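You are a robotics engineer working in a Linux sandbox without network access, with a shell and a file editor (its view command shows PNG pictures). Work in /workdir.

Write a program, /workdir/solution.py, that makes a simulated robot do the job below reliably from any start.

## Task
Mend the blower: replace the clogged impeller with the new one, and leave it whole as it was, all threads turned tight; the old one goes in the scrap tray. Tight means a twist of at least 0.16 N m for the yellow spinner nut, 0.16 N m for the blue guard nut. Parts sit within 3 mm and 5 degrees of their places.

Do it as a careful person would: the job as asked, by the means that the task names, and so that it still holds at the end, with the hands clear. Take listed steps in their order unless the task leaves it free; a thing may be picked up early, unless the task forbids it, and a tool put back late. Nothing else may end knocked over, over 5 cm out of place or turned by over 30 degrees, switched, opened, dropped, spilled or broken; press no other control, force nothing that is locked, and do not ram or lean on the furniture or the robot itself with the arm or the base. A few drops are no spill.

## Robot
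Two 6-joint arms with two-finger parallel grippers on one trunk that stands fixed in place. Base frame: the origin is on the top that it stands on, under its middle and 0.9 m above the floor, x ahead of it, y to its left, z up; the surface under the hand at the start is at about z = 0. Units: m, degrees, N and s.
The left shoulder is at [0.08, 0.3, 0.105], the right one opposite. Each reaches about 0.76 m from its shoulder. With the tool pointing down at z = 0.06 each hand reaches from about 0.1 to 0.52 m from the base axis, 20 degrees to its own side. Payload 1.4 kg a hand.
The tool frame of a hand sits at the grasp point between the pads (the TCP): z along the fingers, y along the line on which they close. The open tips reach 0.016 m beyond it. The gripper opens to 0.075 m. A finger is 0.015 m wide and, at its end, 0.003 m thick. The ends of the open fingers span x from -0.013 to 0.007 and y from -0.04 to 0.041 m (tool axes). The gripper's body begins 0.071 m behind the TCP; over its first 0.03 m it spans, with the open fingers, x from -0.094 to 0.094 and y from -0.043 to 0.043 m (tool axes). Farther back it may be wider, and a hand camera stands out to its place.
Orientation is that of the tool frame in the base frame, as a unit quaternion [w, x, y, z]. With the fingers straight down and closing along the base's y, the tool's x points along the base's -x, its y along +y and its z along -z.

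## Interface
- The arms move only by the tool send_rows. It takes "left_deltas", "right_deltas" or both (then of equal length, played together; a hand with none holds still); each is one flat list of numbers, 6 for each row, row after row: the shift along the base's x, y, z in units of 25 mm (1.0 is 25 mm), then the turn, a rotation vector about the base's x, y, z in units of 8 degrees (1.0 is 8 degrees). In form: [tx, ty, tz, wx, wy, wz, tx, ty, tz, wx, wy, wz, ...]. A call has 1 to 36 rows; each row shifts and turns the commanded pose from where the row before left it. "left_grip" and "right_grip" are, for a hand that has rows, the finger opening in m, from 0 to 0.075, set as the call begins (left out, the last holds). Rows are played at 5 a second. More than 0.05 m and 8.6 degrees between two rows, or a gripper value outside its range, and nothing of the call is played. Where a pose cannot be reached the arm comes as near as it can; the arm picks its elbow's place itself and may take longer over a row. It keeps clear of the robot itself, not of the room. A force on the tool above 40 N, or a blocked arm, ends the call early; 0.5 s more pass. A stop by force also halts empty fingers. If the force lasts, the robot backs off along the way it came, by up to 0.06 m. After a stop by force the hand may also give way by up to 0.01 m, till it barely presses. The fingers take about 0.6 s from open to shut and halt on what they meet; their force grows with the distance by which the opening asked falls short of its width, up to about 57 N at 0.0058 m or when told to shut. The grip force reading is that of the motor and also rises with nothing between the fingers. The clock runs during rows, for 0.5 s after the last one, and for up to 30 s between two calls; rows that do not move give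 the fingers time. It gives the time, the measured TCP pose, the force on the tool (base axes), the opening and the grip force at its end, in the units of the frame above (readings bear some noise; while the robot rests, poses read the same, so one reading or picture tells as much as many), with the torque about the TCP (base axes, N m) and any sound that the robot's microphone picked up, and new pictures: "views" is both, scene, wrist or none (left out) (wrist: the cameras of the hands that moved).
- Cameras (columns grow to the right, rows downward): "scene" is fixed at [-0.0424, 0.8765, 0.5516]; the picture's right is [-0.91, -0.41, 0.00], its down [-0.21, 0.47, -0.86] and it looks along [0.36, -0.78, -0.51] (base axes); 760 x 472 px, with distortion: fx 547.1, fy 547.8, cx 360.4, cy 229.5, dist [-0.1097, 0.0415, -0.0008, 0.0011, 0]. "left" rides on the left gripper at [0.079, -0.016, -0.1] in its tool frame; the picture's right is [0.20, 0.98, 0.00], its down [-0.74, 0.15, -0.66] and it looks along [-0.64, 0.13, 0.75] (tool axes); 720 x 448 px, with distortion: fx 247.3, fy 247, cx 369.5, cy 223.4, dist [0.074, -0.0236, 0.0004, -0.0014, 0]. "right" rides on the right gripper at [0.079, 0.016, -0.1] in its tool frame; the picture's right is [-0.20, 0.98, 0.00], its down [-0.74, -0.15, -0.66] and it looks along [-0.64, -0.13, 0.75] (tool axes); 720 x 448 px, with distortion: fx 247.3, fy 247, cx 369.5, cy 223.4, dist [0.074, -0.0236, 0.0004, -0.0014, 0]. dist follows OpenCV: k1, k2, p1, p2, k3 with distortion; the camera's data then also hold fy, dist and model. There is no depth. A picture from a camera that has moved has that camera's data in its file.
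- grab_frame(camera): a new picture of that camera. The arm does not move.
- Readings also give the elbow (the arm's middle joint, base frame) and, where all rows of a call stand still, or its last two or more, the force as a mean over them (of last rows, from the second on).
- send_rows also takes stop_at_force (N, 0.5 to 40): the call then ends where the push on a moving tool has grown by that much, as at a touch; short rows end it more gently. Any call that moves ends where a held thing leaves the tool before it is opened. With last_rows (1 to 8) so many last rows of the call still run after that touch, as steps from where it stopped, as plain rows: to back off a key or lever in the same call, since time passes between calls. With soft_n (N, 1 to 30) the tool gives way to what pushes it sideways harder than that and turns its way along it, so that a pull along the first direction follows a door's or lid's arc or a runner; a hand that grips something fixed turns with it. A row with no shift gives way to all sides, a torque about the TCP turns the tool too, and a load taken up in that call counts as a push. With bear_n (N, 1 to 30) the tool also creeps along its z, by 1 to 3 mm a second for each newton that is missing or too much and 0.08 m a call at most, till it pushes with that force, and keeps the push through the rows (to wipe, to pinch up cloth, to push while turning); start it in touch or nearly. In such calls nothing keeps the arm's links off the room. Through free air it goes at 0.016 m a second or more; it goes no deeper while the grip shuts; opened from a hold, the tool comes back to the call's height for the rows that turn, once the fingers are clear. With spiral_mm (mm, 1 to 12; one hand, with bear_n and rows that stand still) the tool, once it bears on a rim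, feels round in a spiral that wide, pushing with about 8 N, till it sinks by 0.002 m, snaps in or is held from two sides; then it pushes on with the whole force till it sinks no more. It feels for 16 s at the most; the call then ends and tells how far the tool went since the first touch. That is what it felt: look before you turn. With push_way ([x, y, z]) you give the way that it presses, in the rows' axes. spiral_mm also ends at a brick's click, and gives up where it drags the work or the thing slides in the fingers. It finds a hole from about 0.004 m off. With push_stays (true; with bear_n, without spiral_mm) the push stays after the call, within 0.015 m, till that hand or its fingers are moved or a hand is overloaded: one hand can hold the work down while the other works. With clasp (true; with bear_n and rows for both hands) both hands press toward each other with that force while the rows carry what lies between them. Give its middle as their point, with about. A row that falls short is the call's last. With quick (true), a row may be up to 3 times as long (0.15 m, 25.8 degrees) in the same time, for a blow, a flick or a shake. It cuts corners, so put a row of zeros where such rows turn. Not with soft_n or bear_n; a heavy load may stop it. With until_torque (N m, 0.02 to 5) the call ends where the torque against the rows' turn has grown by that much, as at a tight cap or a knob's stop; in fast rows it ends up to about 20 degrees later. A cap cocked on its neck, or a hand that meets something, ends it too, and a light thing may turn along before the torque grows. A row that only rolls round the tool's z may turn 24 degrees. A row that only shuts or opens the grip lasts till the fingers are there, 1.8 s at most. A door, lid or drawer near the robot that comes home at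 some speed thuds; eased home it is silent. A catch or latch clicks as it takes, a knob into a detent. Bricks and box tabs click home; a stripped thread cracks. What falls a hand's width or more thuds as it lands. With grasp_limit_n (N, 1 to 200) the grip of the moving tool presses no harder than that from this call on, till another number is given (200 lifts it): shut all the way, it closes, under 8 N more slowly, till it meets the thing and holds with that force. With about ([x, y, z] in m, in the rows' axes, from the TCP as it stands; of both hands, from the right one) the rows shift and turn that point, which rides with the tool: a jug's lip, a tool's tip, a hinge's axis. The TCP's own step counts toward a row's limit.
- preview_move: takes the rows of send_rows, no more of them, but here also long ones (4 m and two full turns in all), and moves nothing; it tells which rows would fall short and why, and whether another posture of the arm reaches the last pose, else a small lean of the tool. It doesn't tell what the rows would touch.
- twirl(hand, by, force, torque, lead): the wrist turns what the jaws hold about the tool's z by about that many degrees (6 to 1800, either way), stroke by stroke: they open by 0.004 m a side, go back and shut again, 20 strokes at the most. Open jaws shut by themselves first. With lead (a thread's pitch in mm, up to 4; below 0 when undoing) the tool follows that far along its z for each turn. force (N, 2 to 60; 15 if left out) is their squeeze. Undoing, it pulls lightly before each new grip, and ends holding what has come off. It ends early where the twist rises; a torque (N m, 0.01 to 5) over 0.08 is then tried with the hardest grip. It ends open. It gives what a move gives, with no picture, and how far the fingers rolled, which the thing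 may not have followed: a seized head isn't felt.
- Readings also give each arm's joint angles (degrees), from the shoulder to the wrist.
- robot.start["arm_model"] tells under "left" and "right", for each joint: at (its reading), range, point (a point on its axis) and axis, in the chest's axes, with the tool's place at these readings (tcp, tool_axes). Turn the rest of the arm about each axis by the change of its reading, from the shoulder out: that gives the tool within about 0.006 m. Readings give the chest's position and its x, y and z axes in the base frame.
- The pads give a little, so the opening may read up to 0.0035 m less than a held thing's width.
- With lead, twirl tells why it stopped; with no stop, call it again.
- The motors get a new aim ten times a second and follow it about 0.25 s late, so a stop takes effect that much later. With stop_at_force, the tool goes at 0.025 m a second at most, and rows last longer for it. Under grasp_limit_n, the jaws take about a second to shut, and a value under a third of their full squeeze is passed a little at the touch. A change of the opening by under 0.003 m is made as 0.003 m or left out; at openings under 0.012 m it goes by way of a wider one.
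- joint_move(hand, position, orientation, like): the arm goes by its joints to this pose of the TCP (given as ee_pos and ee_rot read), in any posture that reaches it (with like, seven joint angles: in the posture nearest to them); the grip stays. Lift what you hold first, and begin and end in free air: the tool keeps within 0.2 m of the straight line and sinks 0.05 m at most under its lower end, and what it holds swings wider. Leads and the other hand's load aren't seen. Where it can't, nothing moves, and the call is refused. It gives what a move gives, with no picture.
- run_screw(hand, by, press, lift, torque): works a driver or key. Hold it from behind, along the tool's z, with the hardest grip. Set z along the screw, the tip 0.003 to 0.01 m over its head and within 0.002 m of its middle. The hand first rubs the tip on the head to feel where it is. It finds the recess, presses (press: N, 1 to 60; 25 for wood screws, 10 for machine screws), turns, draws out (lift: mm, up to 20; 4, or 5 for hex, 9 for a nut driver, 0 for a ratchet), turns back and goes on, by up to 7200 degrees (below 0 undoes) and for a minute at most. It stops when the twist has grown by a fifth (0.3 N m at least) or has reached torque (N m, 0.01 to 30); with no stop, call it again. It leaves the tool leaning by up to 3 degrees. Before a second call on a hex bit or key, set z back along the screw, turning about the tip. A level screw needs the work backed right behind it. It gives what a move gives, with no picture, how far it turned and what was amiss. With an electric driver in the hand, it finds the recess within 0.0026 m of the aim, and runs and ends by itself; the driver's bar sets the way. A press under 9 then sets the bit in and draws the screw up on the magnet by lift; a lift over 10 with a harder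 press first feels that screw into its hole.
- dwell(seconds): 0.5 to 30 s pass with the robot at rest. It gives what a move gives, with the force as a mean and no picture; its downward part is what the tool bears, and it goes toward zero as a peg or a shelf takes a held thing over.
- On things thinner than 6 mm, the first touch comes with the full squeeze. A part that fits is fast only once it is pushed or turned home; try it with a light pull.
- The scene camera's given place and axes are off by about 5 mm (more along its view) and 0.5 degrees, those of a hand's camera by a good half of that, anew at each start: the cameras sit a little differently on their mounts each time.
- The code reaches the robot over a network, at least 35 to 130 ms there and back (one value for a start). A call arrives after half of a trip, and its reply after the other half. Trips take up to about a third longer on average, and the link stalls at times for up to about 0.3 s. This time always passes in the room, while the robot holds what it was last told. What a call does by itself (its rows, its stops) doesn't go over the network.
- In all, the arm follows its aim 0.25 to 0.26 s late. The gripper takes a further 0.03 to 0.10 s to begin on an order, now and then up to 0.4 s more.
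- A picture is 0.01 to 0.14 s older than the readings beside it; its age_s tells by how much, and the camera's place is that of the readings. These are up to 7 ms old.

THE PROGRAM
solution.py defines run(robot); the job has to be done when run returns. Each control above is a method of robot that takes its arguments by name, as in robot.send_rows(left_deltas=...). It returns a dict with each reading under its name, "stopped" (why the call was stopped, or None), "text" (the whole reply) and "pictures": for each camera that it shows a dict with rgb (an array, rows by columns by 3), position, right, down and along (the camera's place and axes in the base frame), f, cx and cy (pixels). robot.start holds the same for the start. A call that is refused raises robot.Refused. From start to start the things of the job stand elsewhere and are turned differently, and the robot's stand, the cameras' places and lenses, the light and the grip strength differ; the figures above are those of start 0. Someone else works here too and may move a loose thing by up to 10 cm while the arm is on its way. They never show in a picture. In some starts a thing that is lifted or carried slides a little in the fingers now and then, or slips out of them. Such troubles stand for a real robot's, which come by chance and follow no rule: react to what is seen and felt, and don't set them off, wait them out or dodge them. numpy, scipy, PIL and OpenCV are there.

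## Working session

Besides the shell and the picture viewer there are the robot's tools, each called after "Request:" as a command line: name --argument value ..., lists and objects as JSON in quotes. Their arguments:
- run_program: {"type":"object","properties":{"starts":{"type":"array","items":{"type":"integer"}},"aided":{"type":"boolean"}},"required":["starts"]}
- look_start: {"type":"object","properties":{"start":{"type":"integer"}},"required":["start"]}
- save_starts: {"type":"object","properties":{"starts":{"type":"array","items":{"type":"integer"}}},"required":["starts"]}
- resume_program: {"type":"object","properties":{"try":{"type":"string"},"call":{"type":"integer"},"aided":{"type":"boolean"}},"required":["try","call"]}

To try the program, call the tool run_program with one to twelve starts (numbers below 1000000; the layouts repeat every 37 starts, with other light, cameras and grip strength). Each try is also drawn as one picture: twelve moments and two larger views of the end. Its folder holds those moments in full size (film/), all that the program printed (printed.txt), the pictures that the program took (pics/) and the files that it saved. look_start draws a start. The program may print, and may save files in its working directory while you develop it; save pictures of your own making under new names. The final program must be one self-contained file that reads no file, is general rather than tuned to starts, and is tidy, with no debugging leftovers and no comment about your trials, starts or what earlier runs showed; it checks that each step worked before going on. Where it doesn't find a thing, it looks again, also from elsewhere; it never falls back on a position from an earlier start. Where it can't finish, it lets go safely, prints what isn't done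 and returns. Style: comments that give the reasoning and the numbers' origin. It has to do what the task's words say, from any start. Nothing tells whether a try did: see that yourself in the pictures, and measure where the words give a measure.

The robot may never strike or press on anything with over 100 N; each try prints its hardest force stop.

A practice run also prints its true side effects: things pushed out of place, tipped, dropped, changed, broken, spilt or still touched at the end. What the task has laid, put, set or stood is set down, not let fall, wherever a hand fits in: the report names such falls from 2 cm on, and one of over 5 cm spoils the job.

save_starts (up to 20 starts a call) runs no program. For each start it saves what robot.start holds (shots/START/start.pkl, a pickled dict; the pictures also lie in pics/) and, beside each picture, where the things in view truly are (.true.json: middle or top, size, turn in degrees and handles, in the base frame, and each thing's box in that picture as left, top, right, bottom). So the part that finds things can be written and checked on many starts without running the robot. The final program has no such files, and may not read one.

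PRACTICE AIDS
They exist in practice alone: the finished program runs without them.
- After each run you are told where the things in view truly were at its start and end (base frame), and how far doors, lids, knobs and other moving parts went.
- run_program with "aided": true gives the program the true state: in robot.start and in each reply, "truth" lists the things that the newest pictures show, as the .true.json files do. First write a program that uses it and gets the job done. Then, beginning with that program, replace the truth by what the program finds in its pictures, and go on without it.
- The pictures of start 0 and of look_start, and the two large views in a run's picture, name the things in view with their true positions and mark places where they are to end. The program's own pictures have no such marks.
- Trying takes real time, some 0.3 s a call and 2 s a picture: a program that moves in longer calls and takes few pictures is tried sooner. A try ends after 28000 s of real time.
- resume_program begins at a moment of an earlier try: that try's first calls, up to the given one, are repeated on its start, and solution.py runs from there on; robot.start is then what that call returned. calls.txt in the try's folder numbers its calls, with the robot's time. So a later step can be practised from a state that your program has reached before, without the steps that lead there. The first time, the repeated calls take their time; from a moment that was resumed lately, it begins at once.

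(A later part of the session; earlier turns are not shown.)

View /workdir/dev/scenes0.jpg

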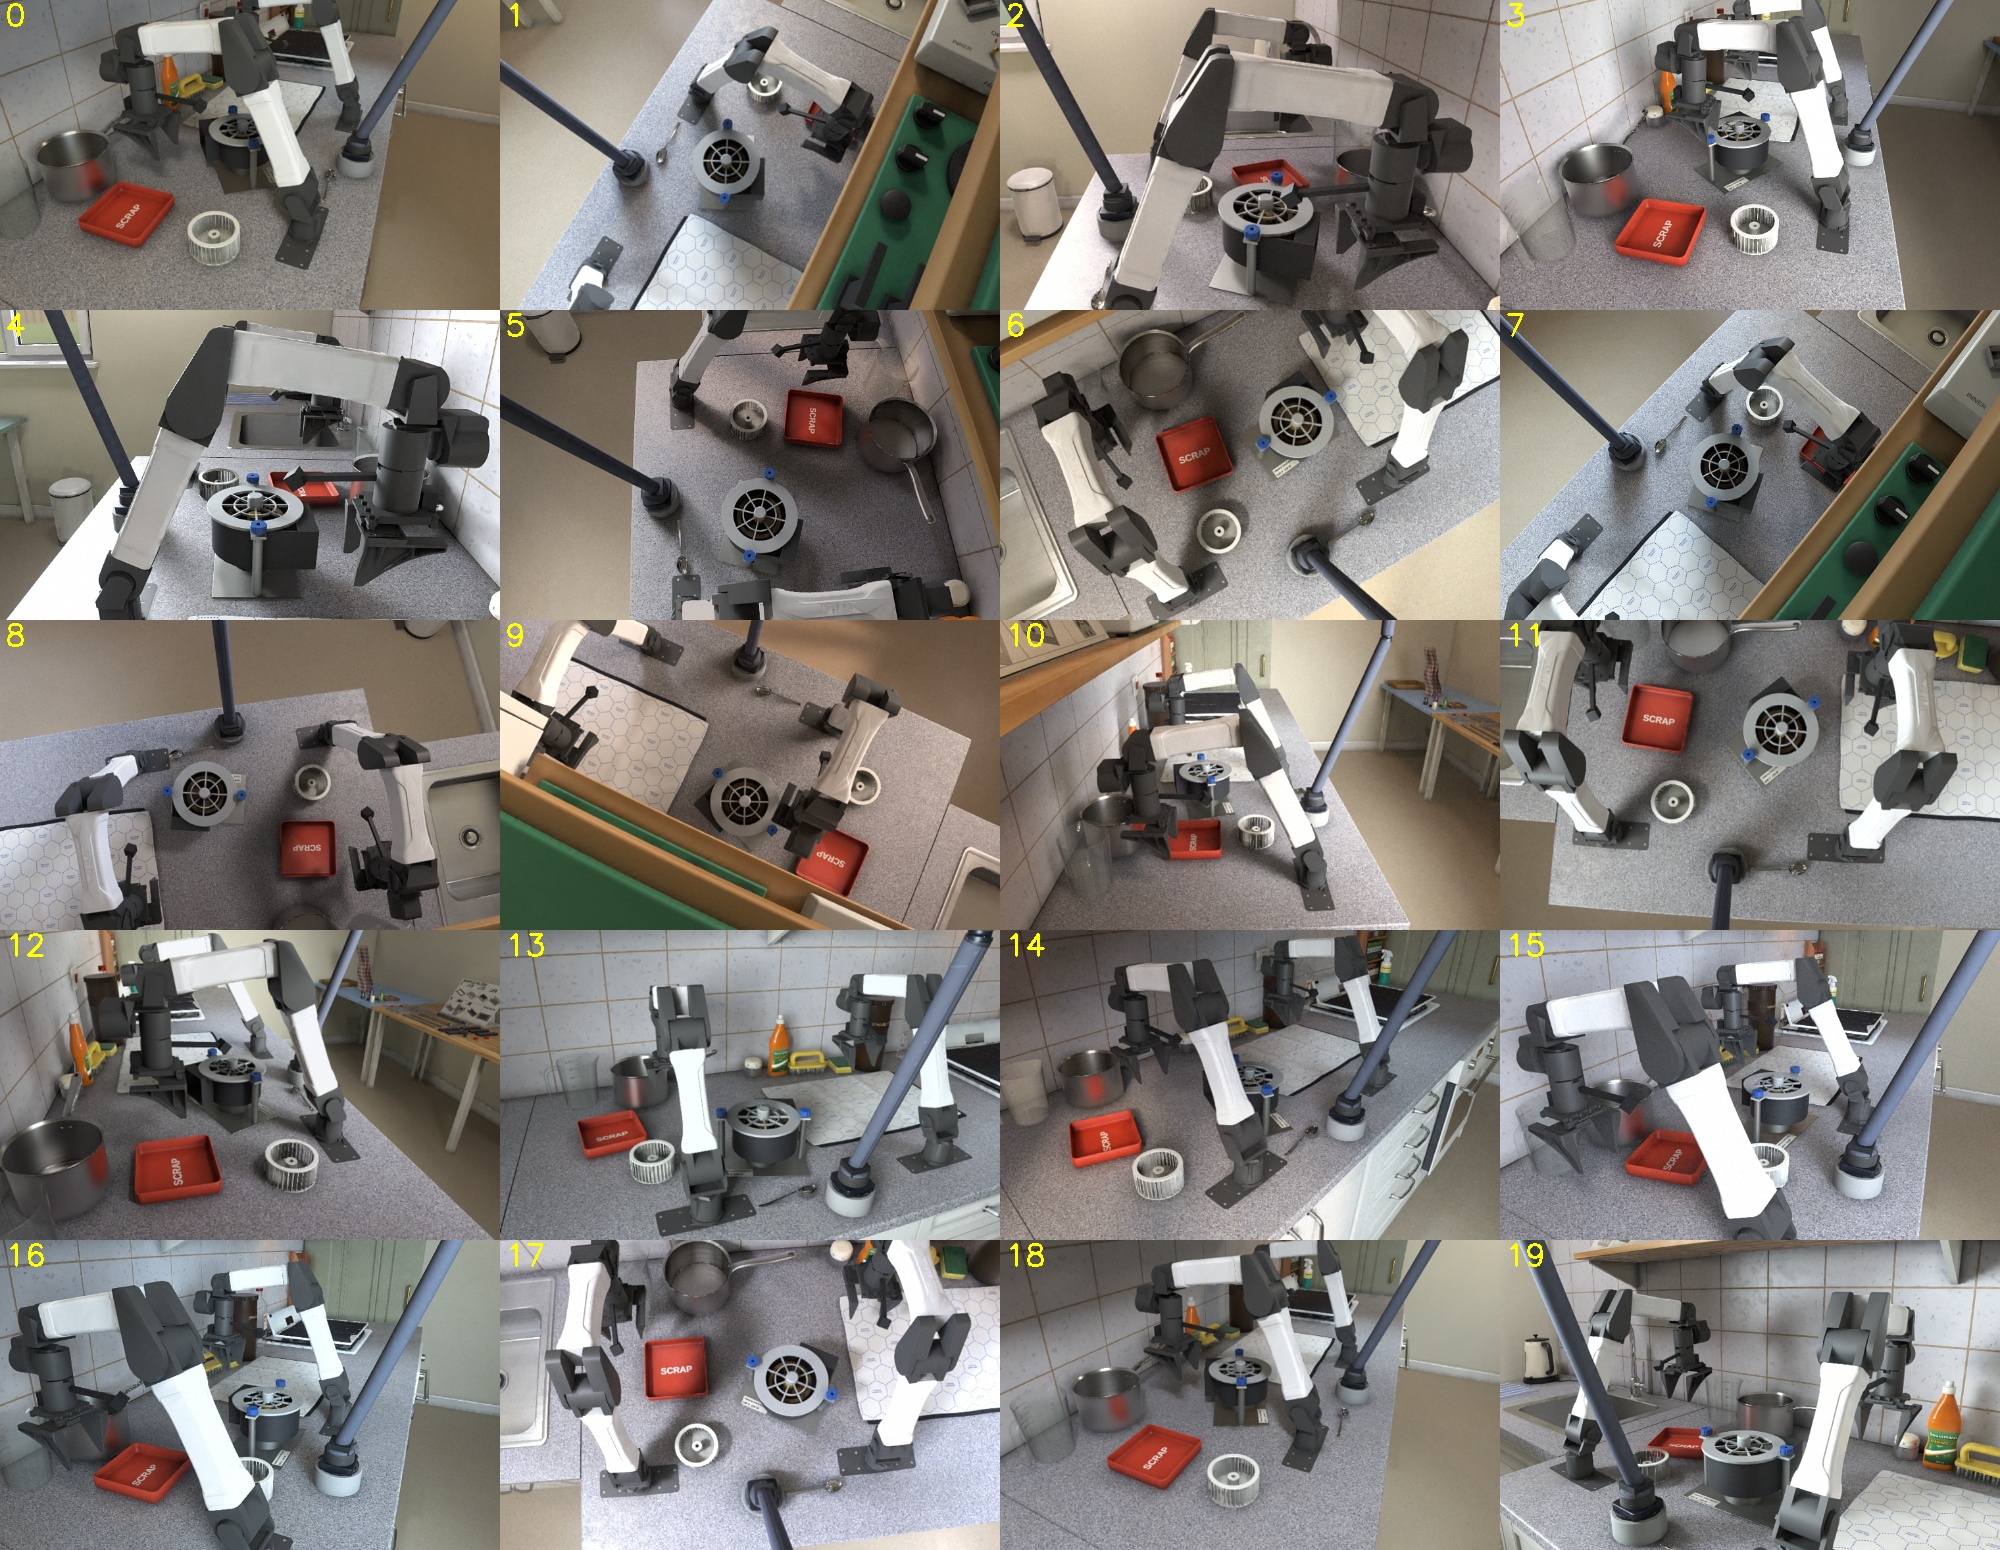

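View /workdir/dev/scenes20.jpg

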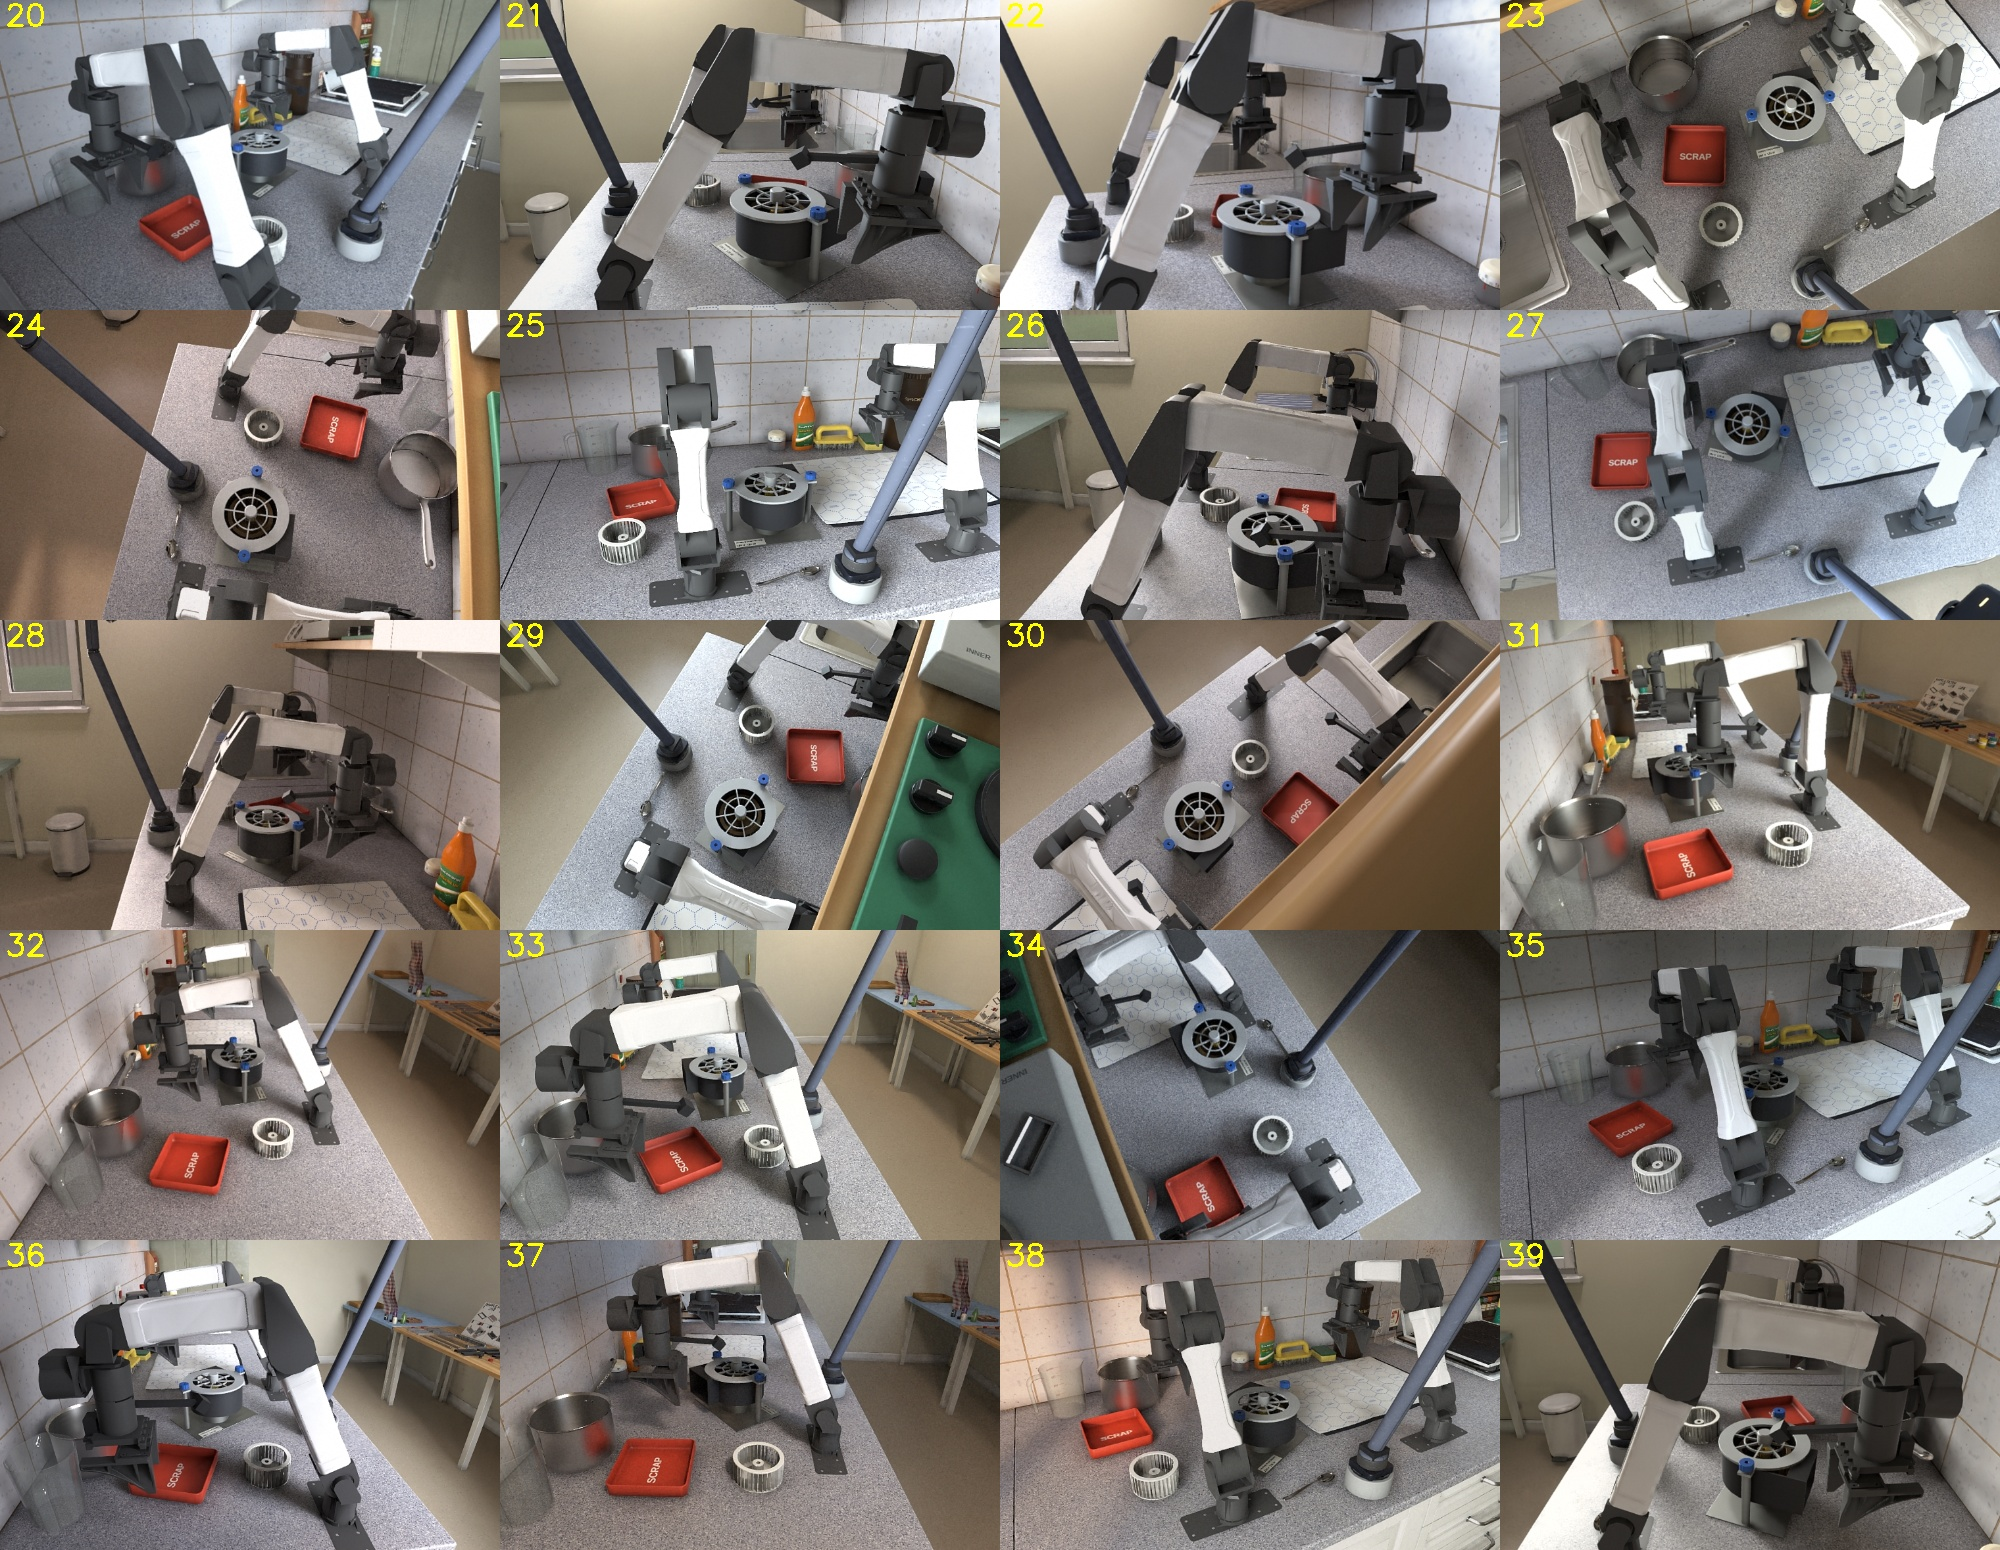

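```bash
cd /workdir; cat > dev/crop.py <<'E'
import pickle,cv2,numpy as np,json
out=[]
for s in [4,22,39,2,11,6]:
    st=pickle.load(open(f'shots/{s}/start.pkl','rb'))
    T=[t for t in json.load(open(f'shots/{s}/pics/000_scene.true.json'))['things'] if t['name']=='spare hood blower'][0]
    l,t,r,b=T['box']; cx,cy=(l+r)//2,(t+b)//2; h=int(max(r-l,b-t)*0.62)
    im=cv2.copyMakeBorder(st['pictures']['scene']['rgb'][...,::-1],200,200,200,200,0)
    out.append(cv2.resize(im[cy-h+200:cy+h+200,cx-h+200:cx+h+200],(640,640),interpolation=cv2.INTER_CUBIC))
cv2.imwrite('dev/c.jpg',np.vstack([np.hstack(out[:3]),np.hstack(out[3:])]))
E
python3 dev/crop.py; python3 -c "
import json
for s in [2,9]:
  for t in json.load(open(f'/workdir/shots/{s}/pics/000_scene.true.json'))['things']: print(s,t)
"
```

```text
2 {'name': 'spare hood blower', 'centre': [0.31, -0.125, 0.064], 'size': [0.22, 0.179, 0.128], 'yaw': -111.0, 'tilt': 0, 'foot_top_z': [0.0, 0.128], 'box': [317, 292, 488, 465]}
2 {'name': 'new impeller', 'centre': [0.152, 0.094, 0.026], 'size': [0.104, 0.104, 0.052], 'yaw': -113.0, 'tilt': 0, 'foot_top_z': [0.0, 0.052], 'box': [279, 268, 324, 326]}
2 {'name': 'grey inlet guard', 'centre': [0.3, -0.121, 0.128], 'size': [0.22, 0.174, 0.024], 'yaw': -111.0, 'tilt': 0, 'foot_top_z': [0.116, 0.14], 'box': [332, 273, 477, 373]}
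2 {'name': 'yellow spinner nut', 'centre': [0.3, -0.121, 0.093], 'size': [0.026, 0.026, 0.016], 'yaw': -111.0, 'tilt': 0, 'foot_top_z': [0.085, 0.101], 'box': [392, 322, 414, 342]}
2 {'name': 'blue guard nut', 'centre': [0.336, -0.03, 0.129], 'size': [0.026, 0.026, 0.016], 'yaw': -111.0, 'tilt': 0, 'foot_top_z': [0.121, 0.137], 'box': [411, 261, 431, 279]}
2 {'name': 'blue guard nut', 'centre': [0.264, -0.212, 0.129], 'size': [0.026, 0.026, 0.016], 'yaw': -111.0, 'tilt': 0, 'foot_top_z': [0.121, 0.137], 'box': [371, 342, 396, 365]}
2 {'name': 'clogged impeller', 'centre': [0.3, -0.121, 0.075], 'size': [0.104, 0.104, 0.052], 'yaw': -111.0, 'tilt': 0, 'foot_top_z': [0.049, 0.101], 'box': [361, 306, 447, 366]}
2 {'name': 'scrap tray', 'top': [0.354, 0.166, 0.004], 'size': [0.154, 0.154], 'yaw': -74.0}
2 {'name': 'scrap tray', 'centre': [0.354, 0.166, 0.015], 'size': [0.16, 0.16, 0.03], 'yaw': -74.0, 'tilt': 0, 'foot_top_z': [0.0, 0.03], 'box': [351, 242, 471, 287]}
2 {'name': 'measuring jug', 'centre': [0.6, 0.26, 0.073], 'size': [0.173, 0.12, 0.145], 'yaw': 110.0, 'tilt': 0, 'foot_top_z': [0.0, 0.145], 'handles': [[0.573, 0.336, 0.08]], 'box': [500, 180, 574, 257]}
2 {'name': 'dial', 'centre': [0.65, -0.35, 0.048], 'moves': 'turns', 'axis': [0.0, 0.0, -1.0], 'pivot': [0.65, -0.35, 0.039], 'now': 0.0, 'shut_open': [0.0, 355.0], 'box': [739, 450, 763, 480]}
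2 {'name': 'washing-up liquid', 'centre': [0.63, -0.44, 0.113], 'size': [0.078, 0.05, 0.225], 'yaw': -80.0, 'tilt': 0, 'foot_top_z': [0.0, 0.225]}
2 {'name': 'kitchen timer', 'centre': [0.65, -0.35, 0.017], 'size': [0.062, 0.062, 0.034], 'yaw': -90.0, 'tilt': 0, 'foot_top_z': [0.0, 0.035]}
2 {'name': 'new grease filter', 'centre': [0.34, -0.593, 0.004], 'corners': [[0.519, -0.855, 0.005], [0.519, -0.332, 0.005], [0.162, -0.333, 0.005], [0.162, -0.855, 0.005]], 'top_z': 0.007, 'own_corners': [[0.162, -0.333, 0.005], [0.162, -0.855, 0.005], [0.519, -0.855, 0.005], [0.519, -0.332, 0.005]], 'lies_open': 1.0}
2 {'name': 'saucepan', 'centre': [0.585, -0.02, 0.067], 'size': [0.345, 0.18, 0.133], 'yaw': -90.0, 'tilt': 0, 'foot_top_z': [0.0, 0.133], 'handles': [[0.585, -0.13, 0.116]], 'box': [505, 222, 664, 332]}
2 {'name': 'new carbon filter', 'centre': [0.328, -0.605, 0.002], 'corners': [[0.507, -0.867, 0.002], [0.508, -0.344, 0.002], [0.149, -0.345, 0.002], [0.15, -0.867, 0.002]], 'top_z': 0.003, 'own_corners': [[0.149, -0.345, 0.002], [0.15, -0.867, 0.002], [0.507, -0.867, 0.002], [0.508, -0.344, 0.002]], 'lies_open': 1.0}
9 {'name': 'spare hood blower', 'centre': [0.389, 0.156, 0.064], 'size': [0.22, 0.179, 0.128], 'yaw': -111.0, 'tilt': 0, 'foot_top_z': [0.0, 0.128], 'box': [294, 211, 424, 352]}
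9 {'name': 'new impeller', 'centre': [0.202, 0.432, 0.026], 'size': [0.104, 0.104, 0.052], 'yaw': 168.0, 'tilt': 0, 'foot_top_z': [0.0, 0.052], 'box': [528, 224, 579, 283]}
9 {'name': 'grey inlet guard', 'centre': [0.38, 0.159, 0.128], 'size': [0.22, 0.174, 0.024], 'yaw': -111.0, 'tilt': 0, 'foot_top_z': [0.116, 0.14], 'box': [319, 224, 425, 329]}
9 {'name': 'yellow spinner nut', 'centre': [0.38, 0.159, 0.093], 'size': [0.026, 0.026, 0.016], 'yaw': -111.0, 'tilt': 0, 'foot_top_z': [0.085, 0.101]}
9 {'name': 'blue guard nut', 'centre': [0.415, 0.251, 0.129], 'size': [0.026, 0.026, 0.016], 'yaw': -111.0, 'tilt': 0, 'foot_top_z': [0.121, 0.137], 'box': [406, 311, 422, 327]}
9 {'name': 'blue guard nut', 'centre': [0.344, 0.068, 0.129], 'size': [0.026, 0.026, 0.016], 'yaw': -111.0, 'tilt': 0, 'foot_top_z': [0.121, 0.137], 'box': [323, 225, 339, 241]}
9 {'name': 'clogged impeller', 'centre': [0.38, 0.159, 0.075], 'size': [0.104, 0.104, 0.052], 'yaw': -111.0, 'tilt': 0, 'foot_top_z': [0.049, 0.101], 'box': [341, 246, 402, 308]}
9 {'name': 'scrap tray', 'top': [0.417, 0.443, 0.004], 'size': [0.154, 0.154], 'yaw': -91.0}
9 {'name': 'new grease filter', 'centre': [0.39, -0.293, 0.004], 'corners': [[0.569, -0.555, 0.005], [0.569, -0.032, 0.005], [0.212, -0.033, 0.005], [0.212, -0.555, 0.005]], 'top_z': 0.007, 'own_corners': [[0.212, -0.033, 0.005], [0.212, -0.555, 0.005], [0.569, -0.555, 0.005], [0.569, -0.032, 0.005]], 'lies_open': 1.0, 'box': [35, 59, 317, 296]}
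9 {'name': 'new carbon filter', 'centre': [0.378, -0.305, 0.002], 'corners': [[0.557, -0.567, 0.002], [0.558, -0.044, 0.002], [0.199, -0.045, 0.002], [0.2, -0.567, 0.002]], 'top_z': 0.003, 'own_corners': [[0.199, -0.045, 0.002], [0.2, -0.567, 0.002], [0.557, -0.567, 0.002], [0.558, -0.044, 0.002]], 'lies_open': 1.0, 'box': [105, 53, 315, 157]}
9 {'name': 'scrap tray', 'centre': [0.417, 0.443, 0.015], 'size': [0.16, 0.16, 0.03], 'yaw': -91.0, 'tilt': 0, 'foot_top_z': [0.0, 0.03], 'box': [448, 317, 562, 423]}
9 {'name': 'scrubbing brush', 'centre': [0.665, -0.26, 0.042], 'size': [0.163, 0.063, 0.084], 'yaw': -95.0, 'tilt': 0, 'foot_top_z': [0.0, 0.084], 'handles': [[0.666, -0.25, 0.075]]}
9 {'name': 'sponge', 'centre': [0.655, -0.393, 0.016], 'corners': [[0.704, -0.371, 0.003], [0.616, -0.356, 0.003], [0.606, -0.415, 0.017], [0.694, -0.43, 0.029]], 'top_z': 0.032}
9 {'name': 'washing-up liquid', 'centre': [0.68, -0.14, 0.113], 'size': [0.078, 0.05, 0.225], 'yaw': -80.0, 'tilt': 0, 'foot_top_z': [0.0, 0.225]}
9 {'name': 'saucepan', 'centre': [0.635, 0.28, 0.067], 'size': [0.345, 0.18, 0.133], 'yaw': -90.0, 'tilt': 0, 'foot_top_z': [0.0, 0.133], 'handles': [[0.635, 0.17, 0.116]]}
9 {'name': 'teaspoon', 'centre': [0.05, 0.12, 0.007], 'size': [0.14, 0.029, 0.014], 'yaw': -86.0, 'tilt': 0, 'foot_top_z': [0.0, 0.014], 'handles': [[0.049, 0.139, 0.007]], 'box': [390, 100, 458, 131]}
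```

View /workdir/dev/c.jpg

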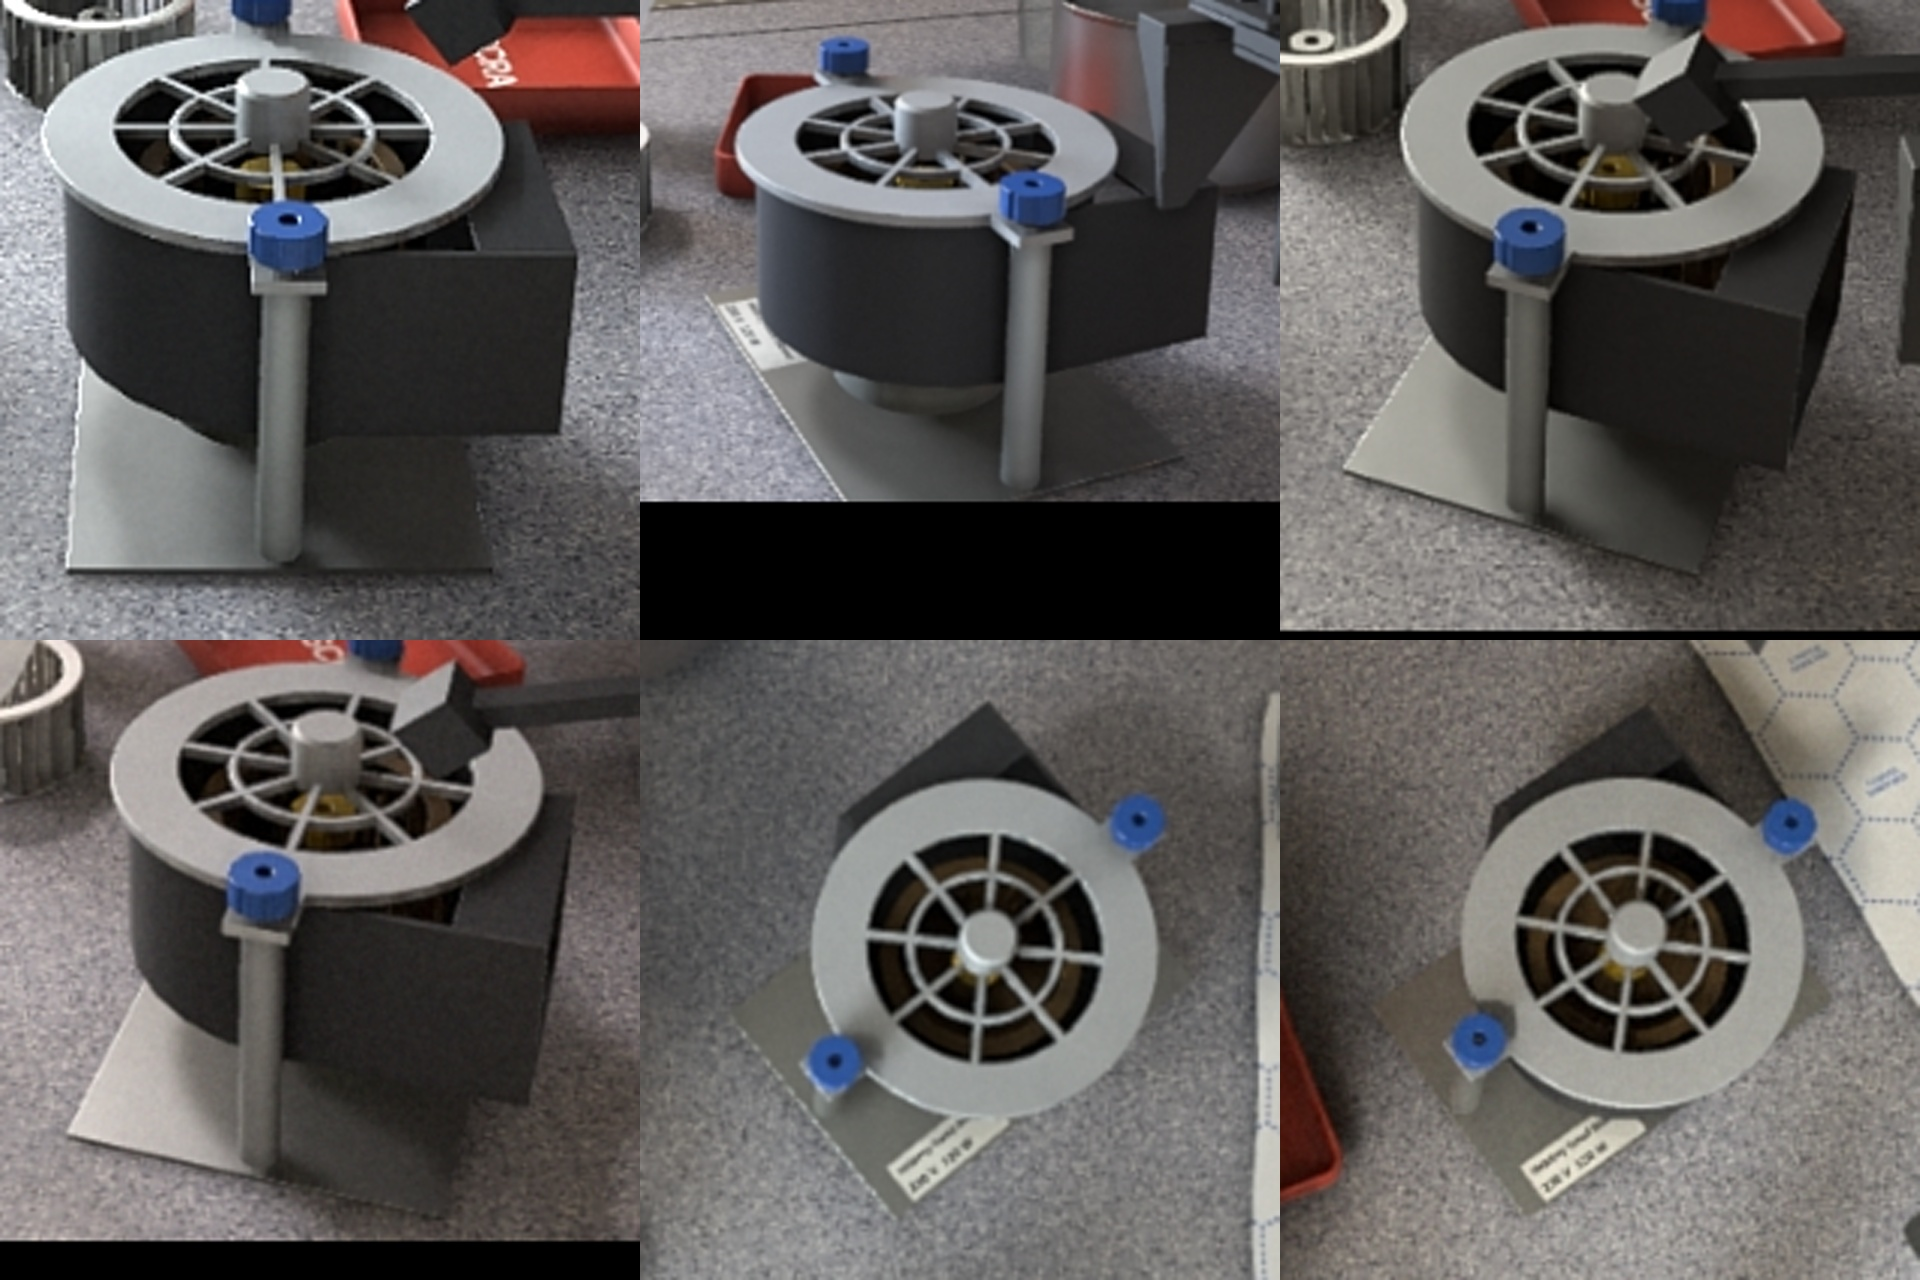

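```bash
cd /workdir; cat > dev/kin.py <<'E'
import numpy as np, pickle
from scipy.spatial.transform import Rotation as Rot
from scipy.optimize import least_squares
class Kin:
    def __init__(s,m,chest):
        s.q0=np.array(m['at']); s.rng=np.array(m['range']); s.pt=np.array(m['point'])+chest; s.ax=np.array(m['axis'])
        s.p0=np.array(m['tcp'])+chest; s.R0=Rot.from_matrix(np.array(m['tool_axes']).T).as_matrix()
    def fk(s,q):
        p,R=s.p0,s.R0
        for i in (6,5,4,3,1,0):
            T=Rot.from_rotvec(s.ax[i]/np.linalg.norm(s.ax[i])*np.radians(q[i]-s.q0[i])).as_matrix()
            p=T@(p-s.pt[i])+s.pt[i]; R=T@R
        return p,R
    def ik(s,p,R,q=None):
        idx=[0,1,3,4,5,6]; q=(s.q0 if q is None else q).copy()
        def f(x):
            q[idx]=x; pp,RR=s.fk(q); return np.r_[(pp-p)*1000,np.degrees(Rot.from_matrix(RR@R.T).as_rotvec())]
        r=least_squares(f,q[idx]); q[idx]=r.x; return q,np.linalg.norm(r.fun)
def down(yaw): return Rot.from_euler('z',yaw,degrees=True).as_matrix()@np.diag([-1.,1,-1])
if __name__=='__main__':
    st=pickle.load(open('shots/0/start.pkl','rb'))
    K=Kin(st['arm_model']['left'],np.array(st['chest position']))
    for yaw in (0,45,90,115):
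        print('yaw',yaw)
        for z in (0.01,0.04,0.093,0.129,0.15,0.17):
            print(z,' '.join('%.2f:%5.1f/%3.0f'%(r,q[4],q[3]) for r in np.arange(0.08,0.55,0.04) for q in [K.ik(np.array([0.06+r,0.3,z]),down(yaw))[0]]))
    print(K.ik(np.array([0.36,0.3,.13]),down(45)))
E
python3 dev/kin.py
```

```text
yaw 0
0.01 0.08: 57.3/153 0.12: 51.8/147 0.16: 48.9/140 0.20: 48.2/132 0.24: 48.9/122 0.28: 51.0/112 0.32: 54.2/101 0.36: 58.6/ 88 0.40: 64.6/ 73 0.44: 73.5/ 53 0.48: 90.8/ 14 0.52: 81.9/ 14
0.04 0.08: 65.8/147 0.12: 60.2/142 0.16: 57.0/135 0.20: 55.7/127 0.24: 56.0/118 0.28: 57.6/108 0.32: 60.5/ 97 0.36: 64.7/ 84 0.40: 70.7/ 68 0.44: 80.4/ 46 0.48: 92.1/ 14 0.52: 83.2/ 14
0.093 0.08: 78.5/136 0.12: 73.4/131 0.16: 70.1/125 0.20: 68.4/117 0.24: 68.2/109 0.28: 69.3/ 99 0.32: 71.9/ 88 0.36: 76.1/ 74 0.40: 82.9/ 56 0.44:102.3/ 14 0.48: 93.4/ 14 0.52: 84.4/ 14
0.129 0.08: 86.1/127 0.12: 81.5/122 0.16: 78.3/117 0.20: 76.6/110 0.24: 76.4/101 0.28: 77.5/ 91 0.32: 80.1/ 79 0.36: 84.7/ 65 0.40: 93.2/ 43 0.44:102.5/ 14 0.48: 93.5/ 14 0.52: 84.5/ 14
0.15 0.08: 90.4/122 0.12: 86.0/117 0.16: 83.0/112 0.20: 81.4/105 0.24: 81.1/ 96 0.28: 82.3/ 86 0.32: 85.1/ 74 0.36: 90.2/ 58 0.40:101.7/ 30 0.44:102.3/ 14 0.48: 93.3/ 14 0.52: 84.3/ 14
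0.17 0.08: 94.5/116 0.12: 90.3/112 0.16: 87.4/106 0.20: 85.9/ 99 0.24: 85.7/ 91 0.28: 87.0/ 81 0.32: 90.1/ 68 0.36: 96.1/ 50 0.40:110.8/ 14 0.44:101.8/ 14 0.48: 92.9/ 14 0.52: 83.9/ 14
yaw 45
0.01 0.08: 59.0/155 0.12: 52.9/149 0.16: 49.5/142 0.20: 48.2/134 0.24: 48.6/125 0.28: 50.3/115 0.32: 53.1/105 0.36: 57.2/ 92 0.40: 62.6/ 78 0.44: 70.4/ 60 0.48: 86.0/ 27 0.52: 84.6/ 14
0.04 0.08: 67.3/148 0.12: 61.3/143 0.16: 57.6/137 0.20: 55.9/129 0.24: 55.8/121 0.28: 57.0/111 0.32: 59.5/100 0.36: 63.3/ 88 0.40: 68.7/ 73 0.44: 76.8/ 54 0.48: 94.7/ 14 0.52: 85.9/ 14
0.093 0.08: 79.8/137 0.12: 74.4/132 0.16: 70.8/126 0.20: 68.7/119 0.24: 68.1/111 0.28: 68.9/102 0.32: 71.0/ 91 0.36: 74.7/ 78 0.40: 80.5/ 62 0.44: 91.5/ 36 0.48: 96.1/ 14 0.52: 87.2/ 14
0.129 0.08: 87.4/128 0.12: 82.5/124 0.16: 79.0/118 0.20: 77.0/112 0.24: 76.3/104 0.28: 77.0/ 94 0.32: 79.1/ 83 0.36: 83.1/ 69 0.40: 89.9/ 51 0.44:105.2/ 14 0.48: 96.3/ 14 0.52: 87.4/ 14
0.15 0.08: 91.6/123 0.12: 87.0/119 0.16: 83.7/113 0.20: 81.7/107 0.24: 81.1/ 99 0.28: 81.8/ 89 0.32: 84.1/ 78 0.36: 88.4/ 63 0.40: 96.7/ 42 0.44:105.0/ 14 0.48: 96.2/ 14 0.52: 87.2/ 14
0.17 0.08: 95.5/117 0.12: 91.2/113 0.16: 88.1/108 0.20: 86.2/101 0.24: 85.7/ 93 0.28: 86.5/ 84 0.32: 89.0/ 72 0.36: 93.9/ 56 0.40:106.0/ 27 0.44:104.6/ 14 0.48: 95.8/ 14 0.52: 86.9/ 14
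yaw 90
0.01 0.08: 64.4/157 0.12: 56.7/153 0.16: 51.6/147 0.20: 48.9/140 0.24: 48.2/132 0.28: 48.9/123 0.32: 50.9/113 0.36: 54.1/102 0.40: 58.4/ 89 0.44: 64.3/ 74 0.48: 72.9/ 54 0.52: 91.2/ 14
0.04 0.08: 72.3/151 0.12: 65.1/147 0.16: 60.0/141 0.20: 57.0/135 0.24: 55.7/127 0.28: 56.0/118 0.32: 57.5/108 0.36: 60.3/ 97 0.40: 64.5/ 85 0.44: 70.4/ 69 0.48: 79.7/ 48 0.52: 92.5/ 14
0.093 0.08: 84.0/139 0.12: 77.9/135 0.16: 73.2/131 0.20: 70.0/124 0.24: 68.4/117 0.28: 68.2/109 0.32: 69.3/ 99 0.36: 71.8/ 88 0.40: 75.9/ 75 0.44: 82.5/ 57 0.48: 98.7/ 21 0.52: 93.9/ 14
0.129 0.08: 91.1/130 0.12: 85.6/127 0.16: 81.3/122 0.20: 78.3/116 0.24: 76.6/110 0.28: 76.3/101 0.32: 77.4/ 92 0.36: 80.0/ 80 0.40: 84.4/ 65 0.44: 92.6/ 44 0.48:103.0/ 14 0.52: 94.2/ 14
0.15 0.08: 95.0/124 0.12: 90.0/121 0.16: 85.9/117 0.20: 83.0/111 0.24: 81.4/105 0.28: 81.1/ 96 0.32: 82.3/ 86 0.36: 85.0/ 74 0.40: 89.9/ 59 0.44:100.7/ 32 0.48:102.9/ 14 0.52: 94.0/ 14
0.17 0.08: 98.8/119 0.12: 94.0/116 0.16: 90.1/112 0.20: 87.4/106 0.24: 85.9/ 99 0.28: 85.7/ 91 0.32: 87.0/ 81 0.36: 90.0/ 68 0.40: 95.8/ 51 0.44:111.3/ 14 0.48:102.6/ 14 0.52: 93.7/ 14
yaw 115
0.01 0.08: 69.4/159 0.12: 60.3/155 0.16: 53.8/150 0.20: 50.0/143 0.24: 48.3/136 0.28: 48.4/127 0.32: 49.8/117 0.36: 52.4/107 0.40: 56.2/ 95 0.44: 61.3/ 82 0.48: 68.3/ 65 0.52: 80.3/ 39
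0.04 0.08: 76.7/152 0.12: 68.5/149 0.16: 62.3/144 0.20: 58.2/138 0.24: 56.1/131 0.28: 55.7/123 0.32: 56.6/113 0.36: 58.8/103 0.40: 62.3/ 91 0.44: 67.3/ 77 0.48: 74.6/ 59 0.52: 90.3/ 25
0.093 0.08: 87.6/140 0.12: 80.8/137 0.16: 75.3/133 0.20: 71.4/128 0.24: 69.0/121 0.28: 68.1/113 0.32: 68.6/104 0.36: 70.4/ 94 0.40: 73.7/ 81 0.44: 78.9/ 66 0.48: 88.0/ 44 0.52: 98.1/ 14
0.129 0.08: 94.2/131 0.12: 88.3/128 0.16: 83.3/125 0.20: 79.6/119 0.24: 77.3/113 0.28: 76.3/105 0.32: 76.7/ 96 0.36: 78.5/ 86 0.40: 82.0/ 73 0.44: 88.0/ 56 0.48:104.6/ 19 0.52: 98.3/ 14
0.15 0.08: 98.0/125 0.12: 92.4/123 0.16: 87.7/119 0.20: 84.2/114 0.24: 82.0/108 0.28: 81.1/100 0.32: 81.5/ 91 0.36: 83.4/ 80 0.40: 87.2/ 67 0.44: 94.2/ 48 0.48:107.0/ 14 0.52: 98.1/ 14
0.17 0.08:101.5/120 0.12: 96.3/118 0.16: 91.9/114 0.20: 88.6/109 0.24: 86.5/103 0.28: 85.7/ 95 0.32: 86.2/ 86 0.36: 88.3/ 75 0.40: 92.5/ 60 0.44:101.5/ 37 0.48:106.7/ 14 0.52: 97.8/ 14
(array([-5.34780951, 13.2141325 ,  0.        , 88.67760162, 78.10673516,
       90.00303469, 39.64613808]), np.float64(6.992345523542618e-12))
```

```bash
cd /workdir; cat > dev/base.py <<'E'
import numpy as np, pickle, cv2
from scipy.spatial.transform import Rotation as Rot
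def quat(q): return Rot.from_quat([q[1],q[2],q[3],q[0]]).as_matrix()
def rv(v): return Rot.from_rotvec(np.radians(v)).as_matrix()
def rotvec(R): return np.degrees(Rot.from_matrix(R).as_rotvec())
def down(yaw,lean=0): return rv([0,0,yaw])@rv([0,-lean,0])@np.diag([-1.,1,-1])
LOG=[]
class Arm:
    def __init__(s,robot,h):
        s.robot,s.h=robot,h; s.take(robot.start); s.cp,s.cR=s.p.copy(),s.R.copy()
    def take(s,r):
        h=s.h; s.r=r
        s.p=np.array(r[h+'_ee_pos']); s.R=quat(r[h+'_ee_rot']); s.q=np.array(r[h+'_joint angles']); s.F=np.array(r[h+'_wrist_force']); s.M=np.array(r[h+'_moment']); s.w=r[h+'_gripper_width']; s.gf=r[h+'_gripper_force']
        LOG.append(r); return r
    def show(s,tag=''):
        print(tag,'t=%.1f'%s.r['clock'],'p',s.p,'dp',np.round((s.p-s.cp)*1000,1),'dR',np.round(rotvec(s.R@s.cR.T),1),'q',s.q,'F',s.F,'M',s.M,'w',s.w,s.gf,s.r['stopped'])
    def rows(s,rows,grip=None,**k):
        a={s.h+'_deltas':[float(x) for r in rows for x in r]}
        if grip is not None: a[s.h+'_grip']=grip
        return s.take(s.robot.send_rows(**a,**k))
    def go(s,p,R=None,step=0.03,turn=7.,hold=0,**k):
        R=s.cR if R is None else R; p=np.array(p,float)
        d=p-s.cp; w=rotvec(R@s.cR.T)
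        n=int(max(1,np.ceil(np.linalg.norm(d)/step),np.ceil(np.linalg.norm(w)/turn)))
        s.cp,s.cR=p,R
        return s.rows([np.r_[d/n/0.025,w/n/8]]*n+[np.zeros(6)]*hold,**k)
def truth(r,name): return [t for t in (r['truth'] if isinstance(r['truth'],list) else r['truth']['things']) if t['name']==name and 'centre' in t]
def save(): pickle.dump(LOG,open('log.pkl','wb'))
E
cat > dev/e1.py <<'E'
def run(robot):
    print(type(robot.start['truth']), str(robot.start['truth'])[:600])
    L=Arm(robot,'left')
    g=np.array([0.284,0.121,0.])
    L.go([0.38,0.3,0.24],down(0,15)); L.show('up')
    L.rows([np.zeros(6)]*3); L.show('still')
    L.rows([np.zeros(6)]*3); L.show('still')
    L.go(g+[0,0,0.26],down(-38,15),views='both'); L.show('over'); print(L.r['text'])
    print({k:v for k,v in L.r.items() if k not in('pictures','text')})
    L.go(g+[0,0,0.19],down(-38,8),views='wrist'); L.show('over')
    L.go(g+[0,0,0.17],down(20,3),views='wrist'); L.show('over')
    L.go([0.221,0.197,0.175],down(-32,3),views='both'); L.show('nut')
    L.go([0.221,0.197,0.16],down(-32,0),views='wrist'); L.show('nut')
    L.go([0.221,0.197,0.16],down(40,0),views='wrist'); L.show('nut')
    L.go([0.221,0.197,0.16],down(-100,0),views='wrist'); L.show('nut')
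    L.go([0.218,0.414,0.15],down(35,0),views='both'); L.show('imp')
    L.go([0.218,0.414,0.08],down(35,0),views='both'); L.show('imp')
    L.go([0.218,0.414,0.08],down(35,0),views='both',grip=0.0,hold=4); L.show('imp')
    L.go([0.218,0.414,0.08],down(35,0),views='both',grip=0.026,hold=4); L.show('imp')
    L.go([0.218,0.414,0.08],down(35,0),views='both',grip=0.05,hold=4); L.show('imp')
    L.go([0.25,0.43,0.08],down(35,0),views='wrist',grip=0.075,hold=4); L.show('imp')
    save()
E
cat dev/base.py dev/e1.py > solution.py
```

```text
(no output)
```

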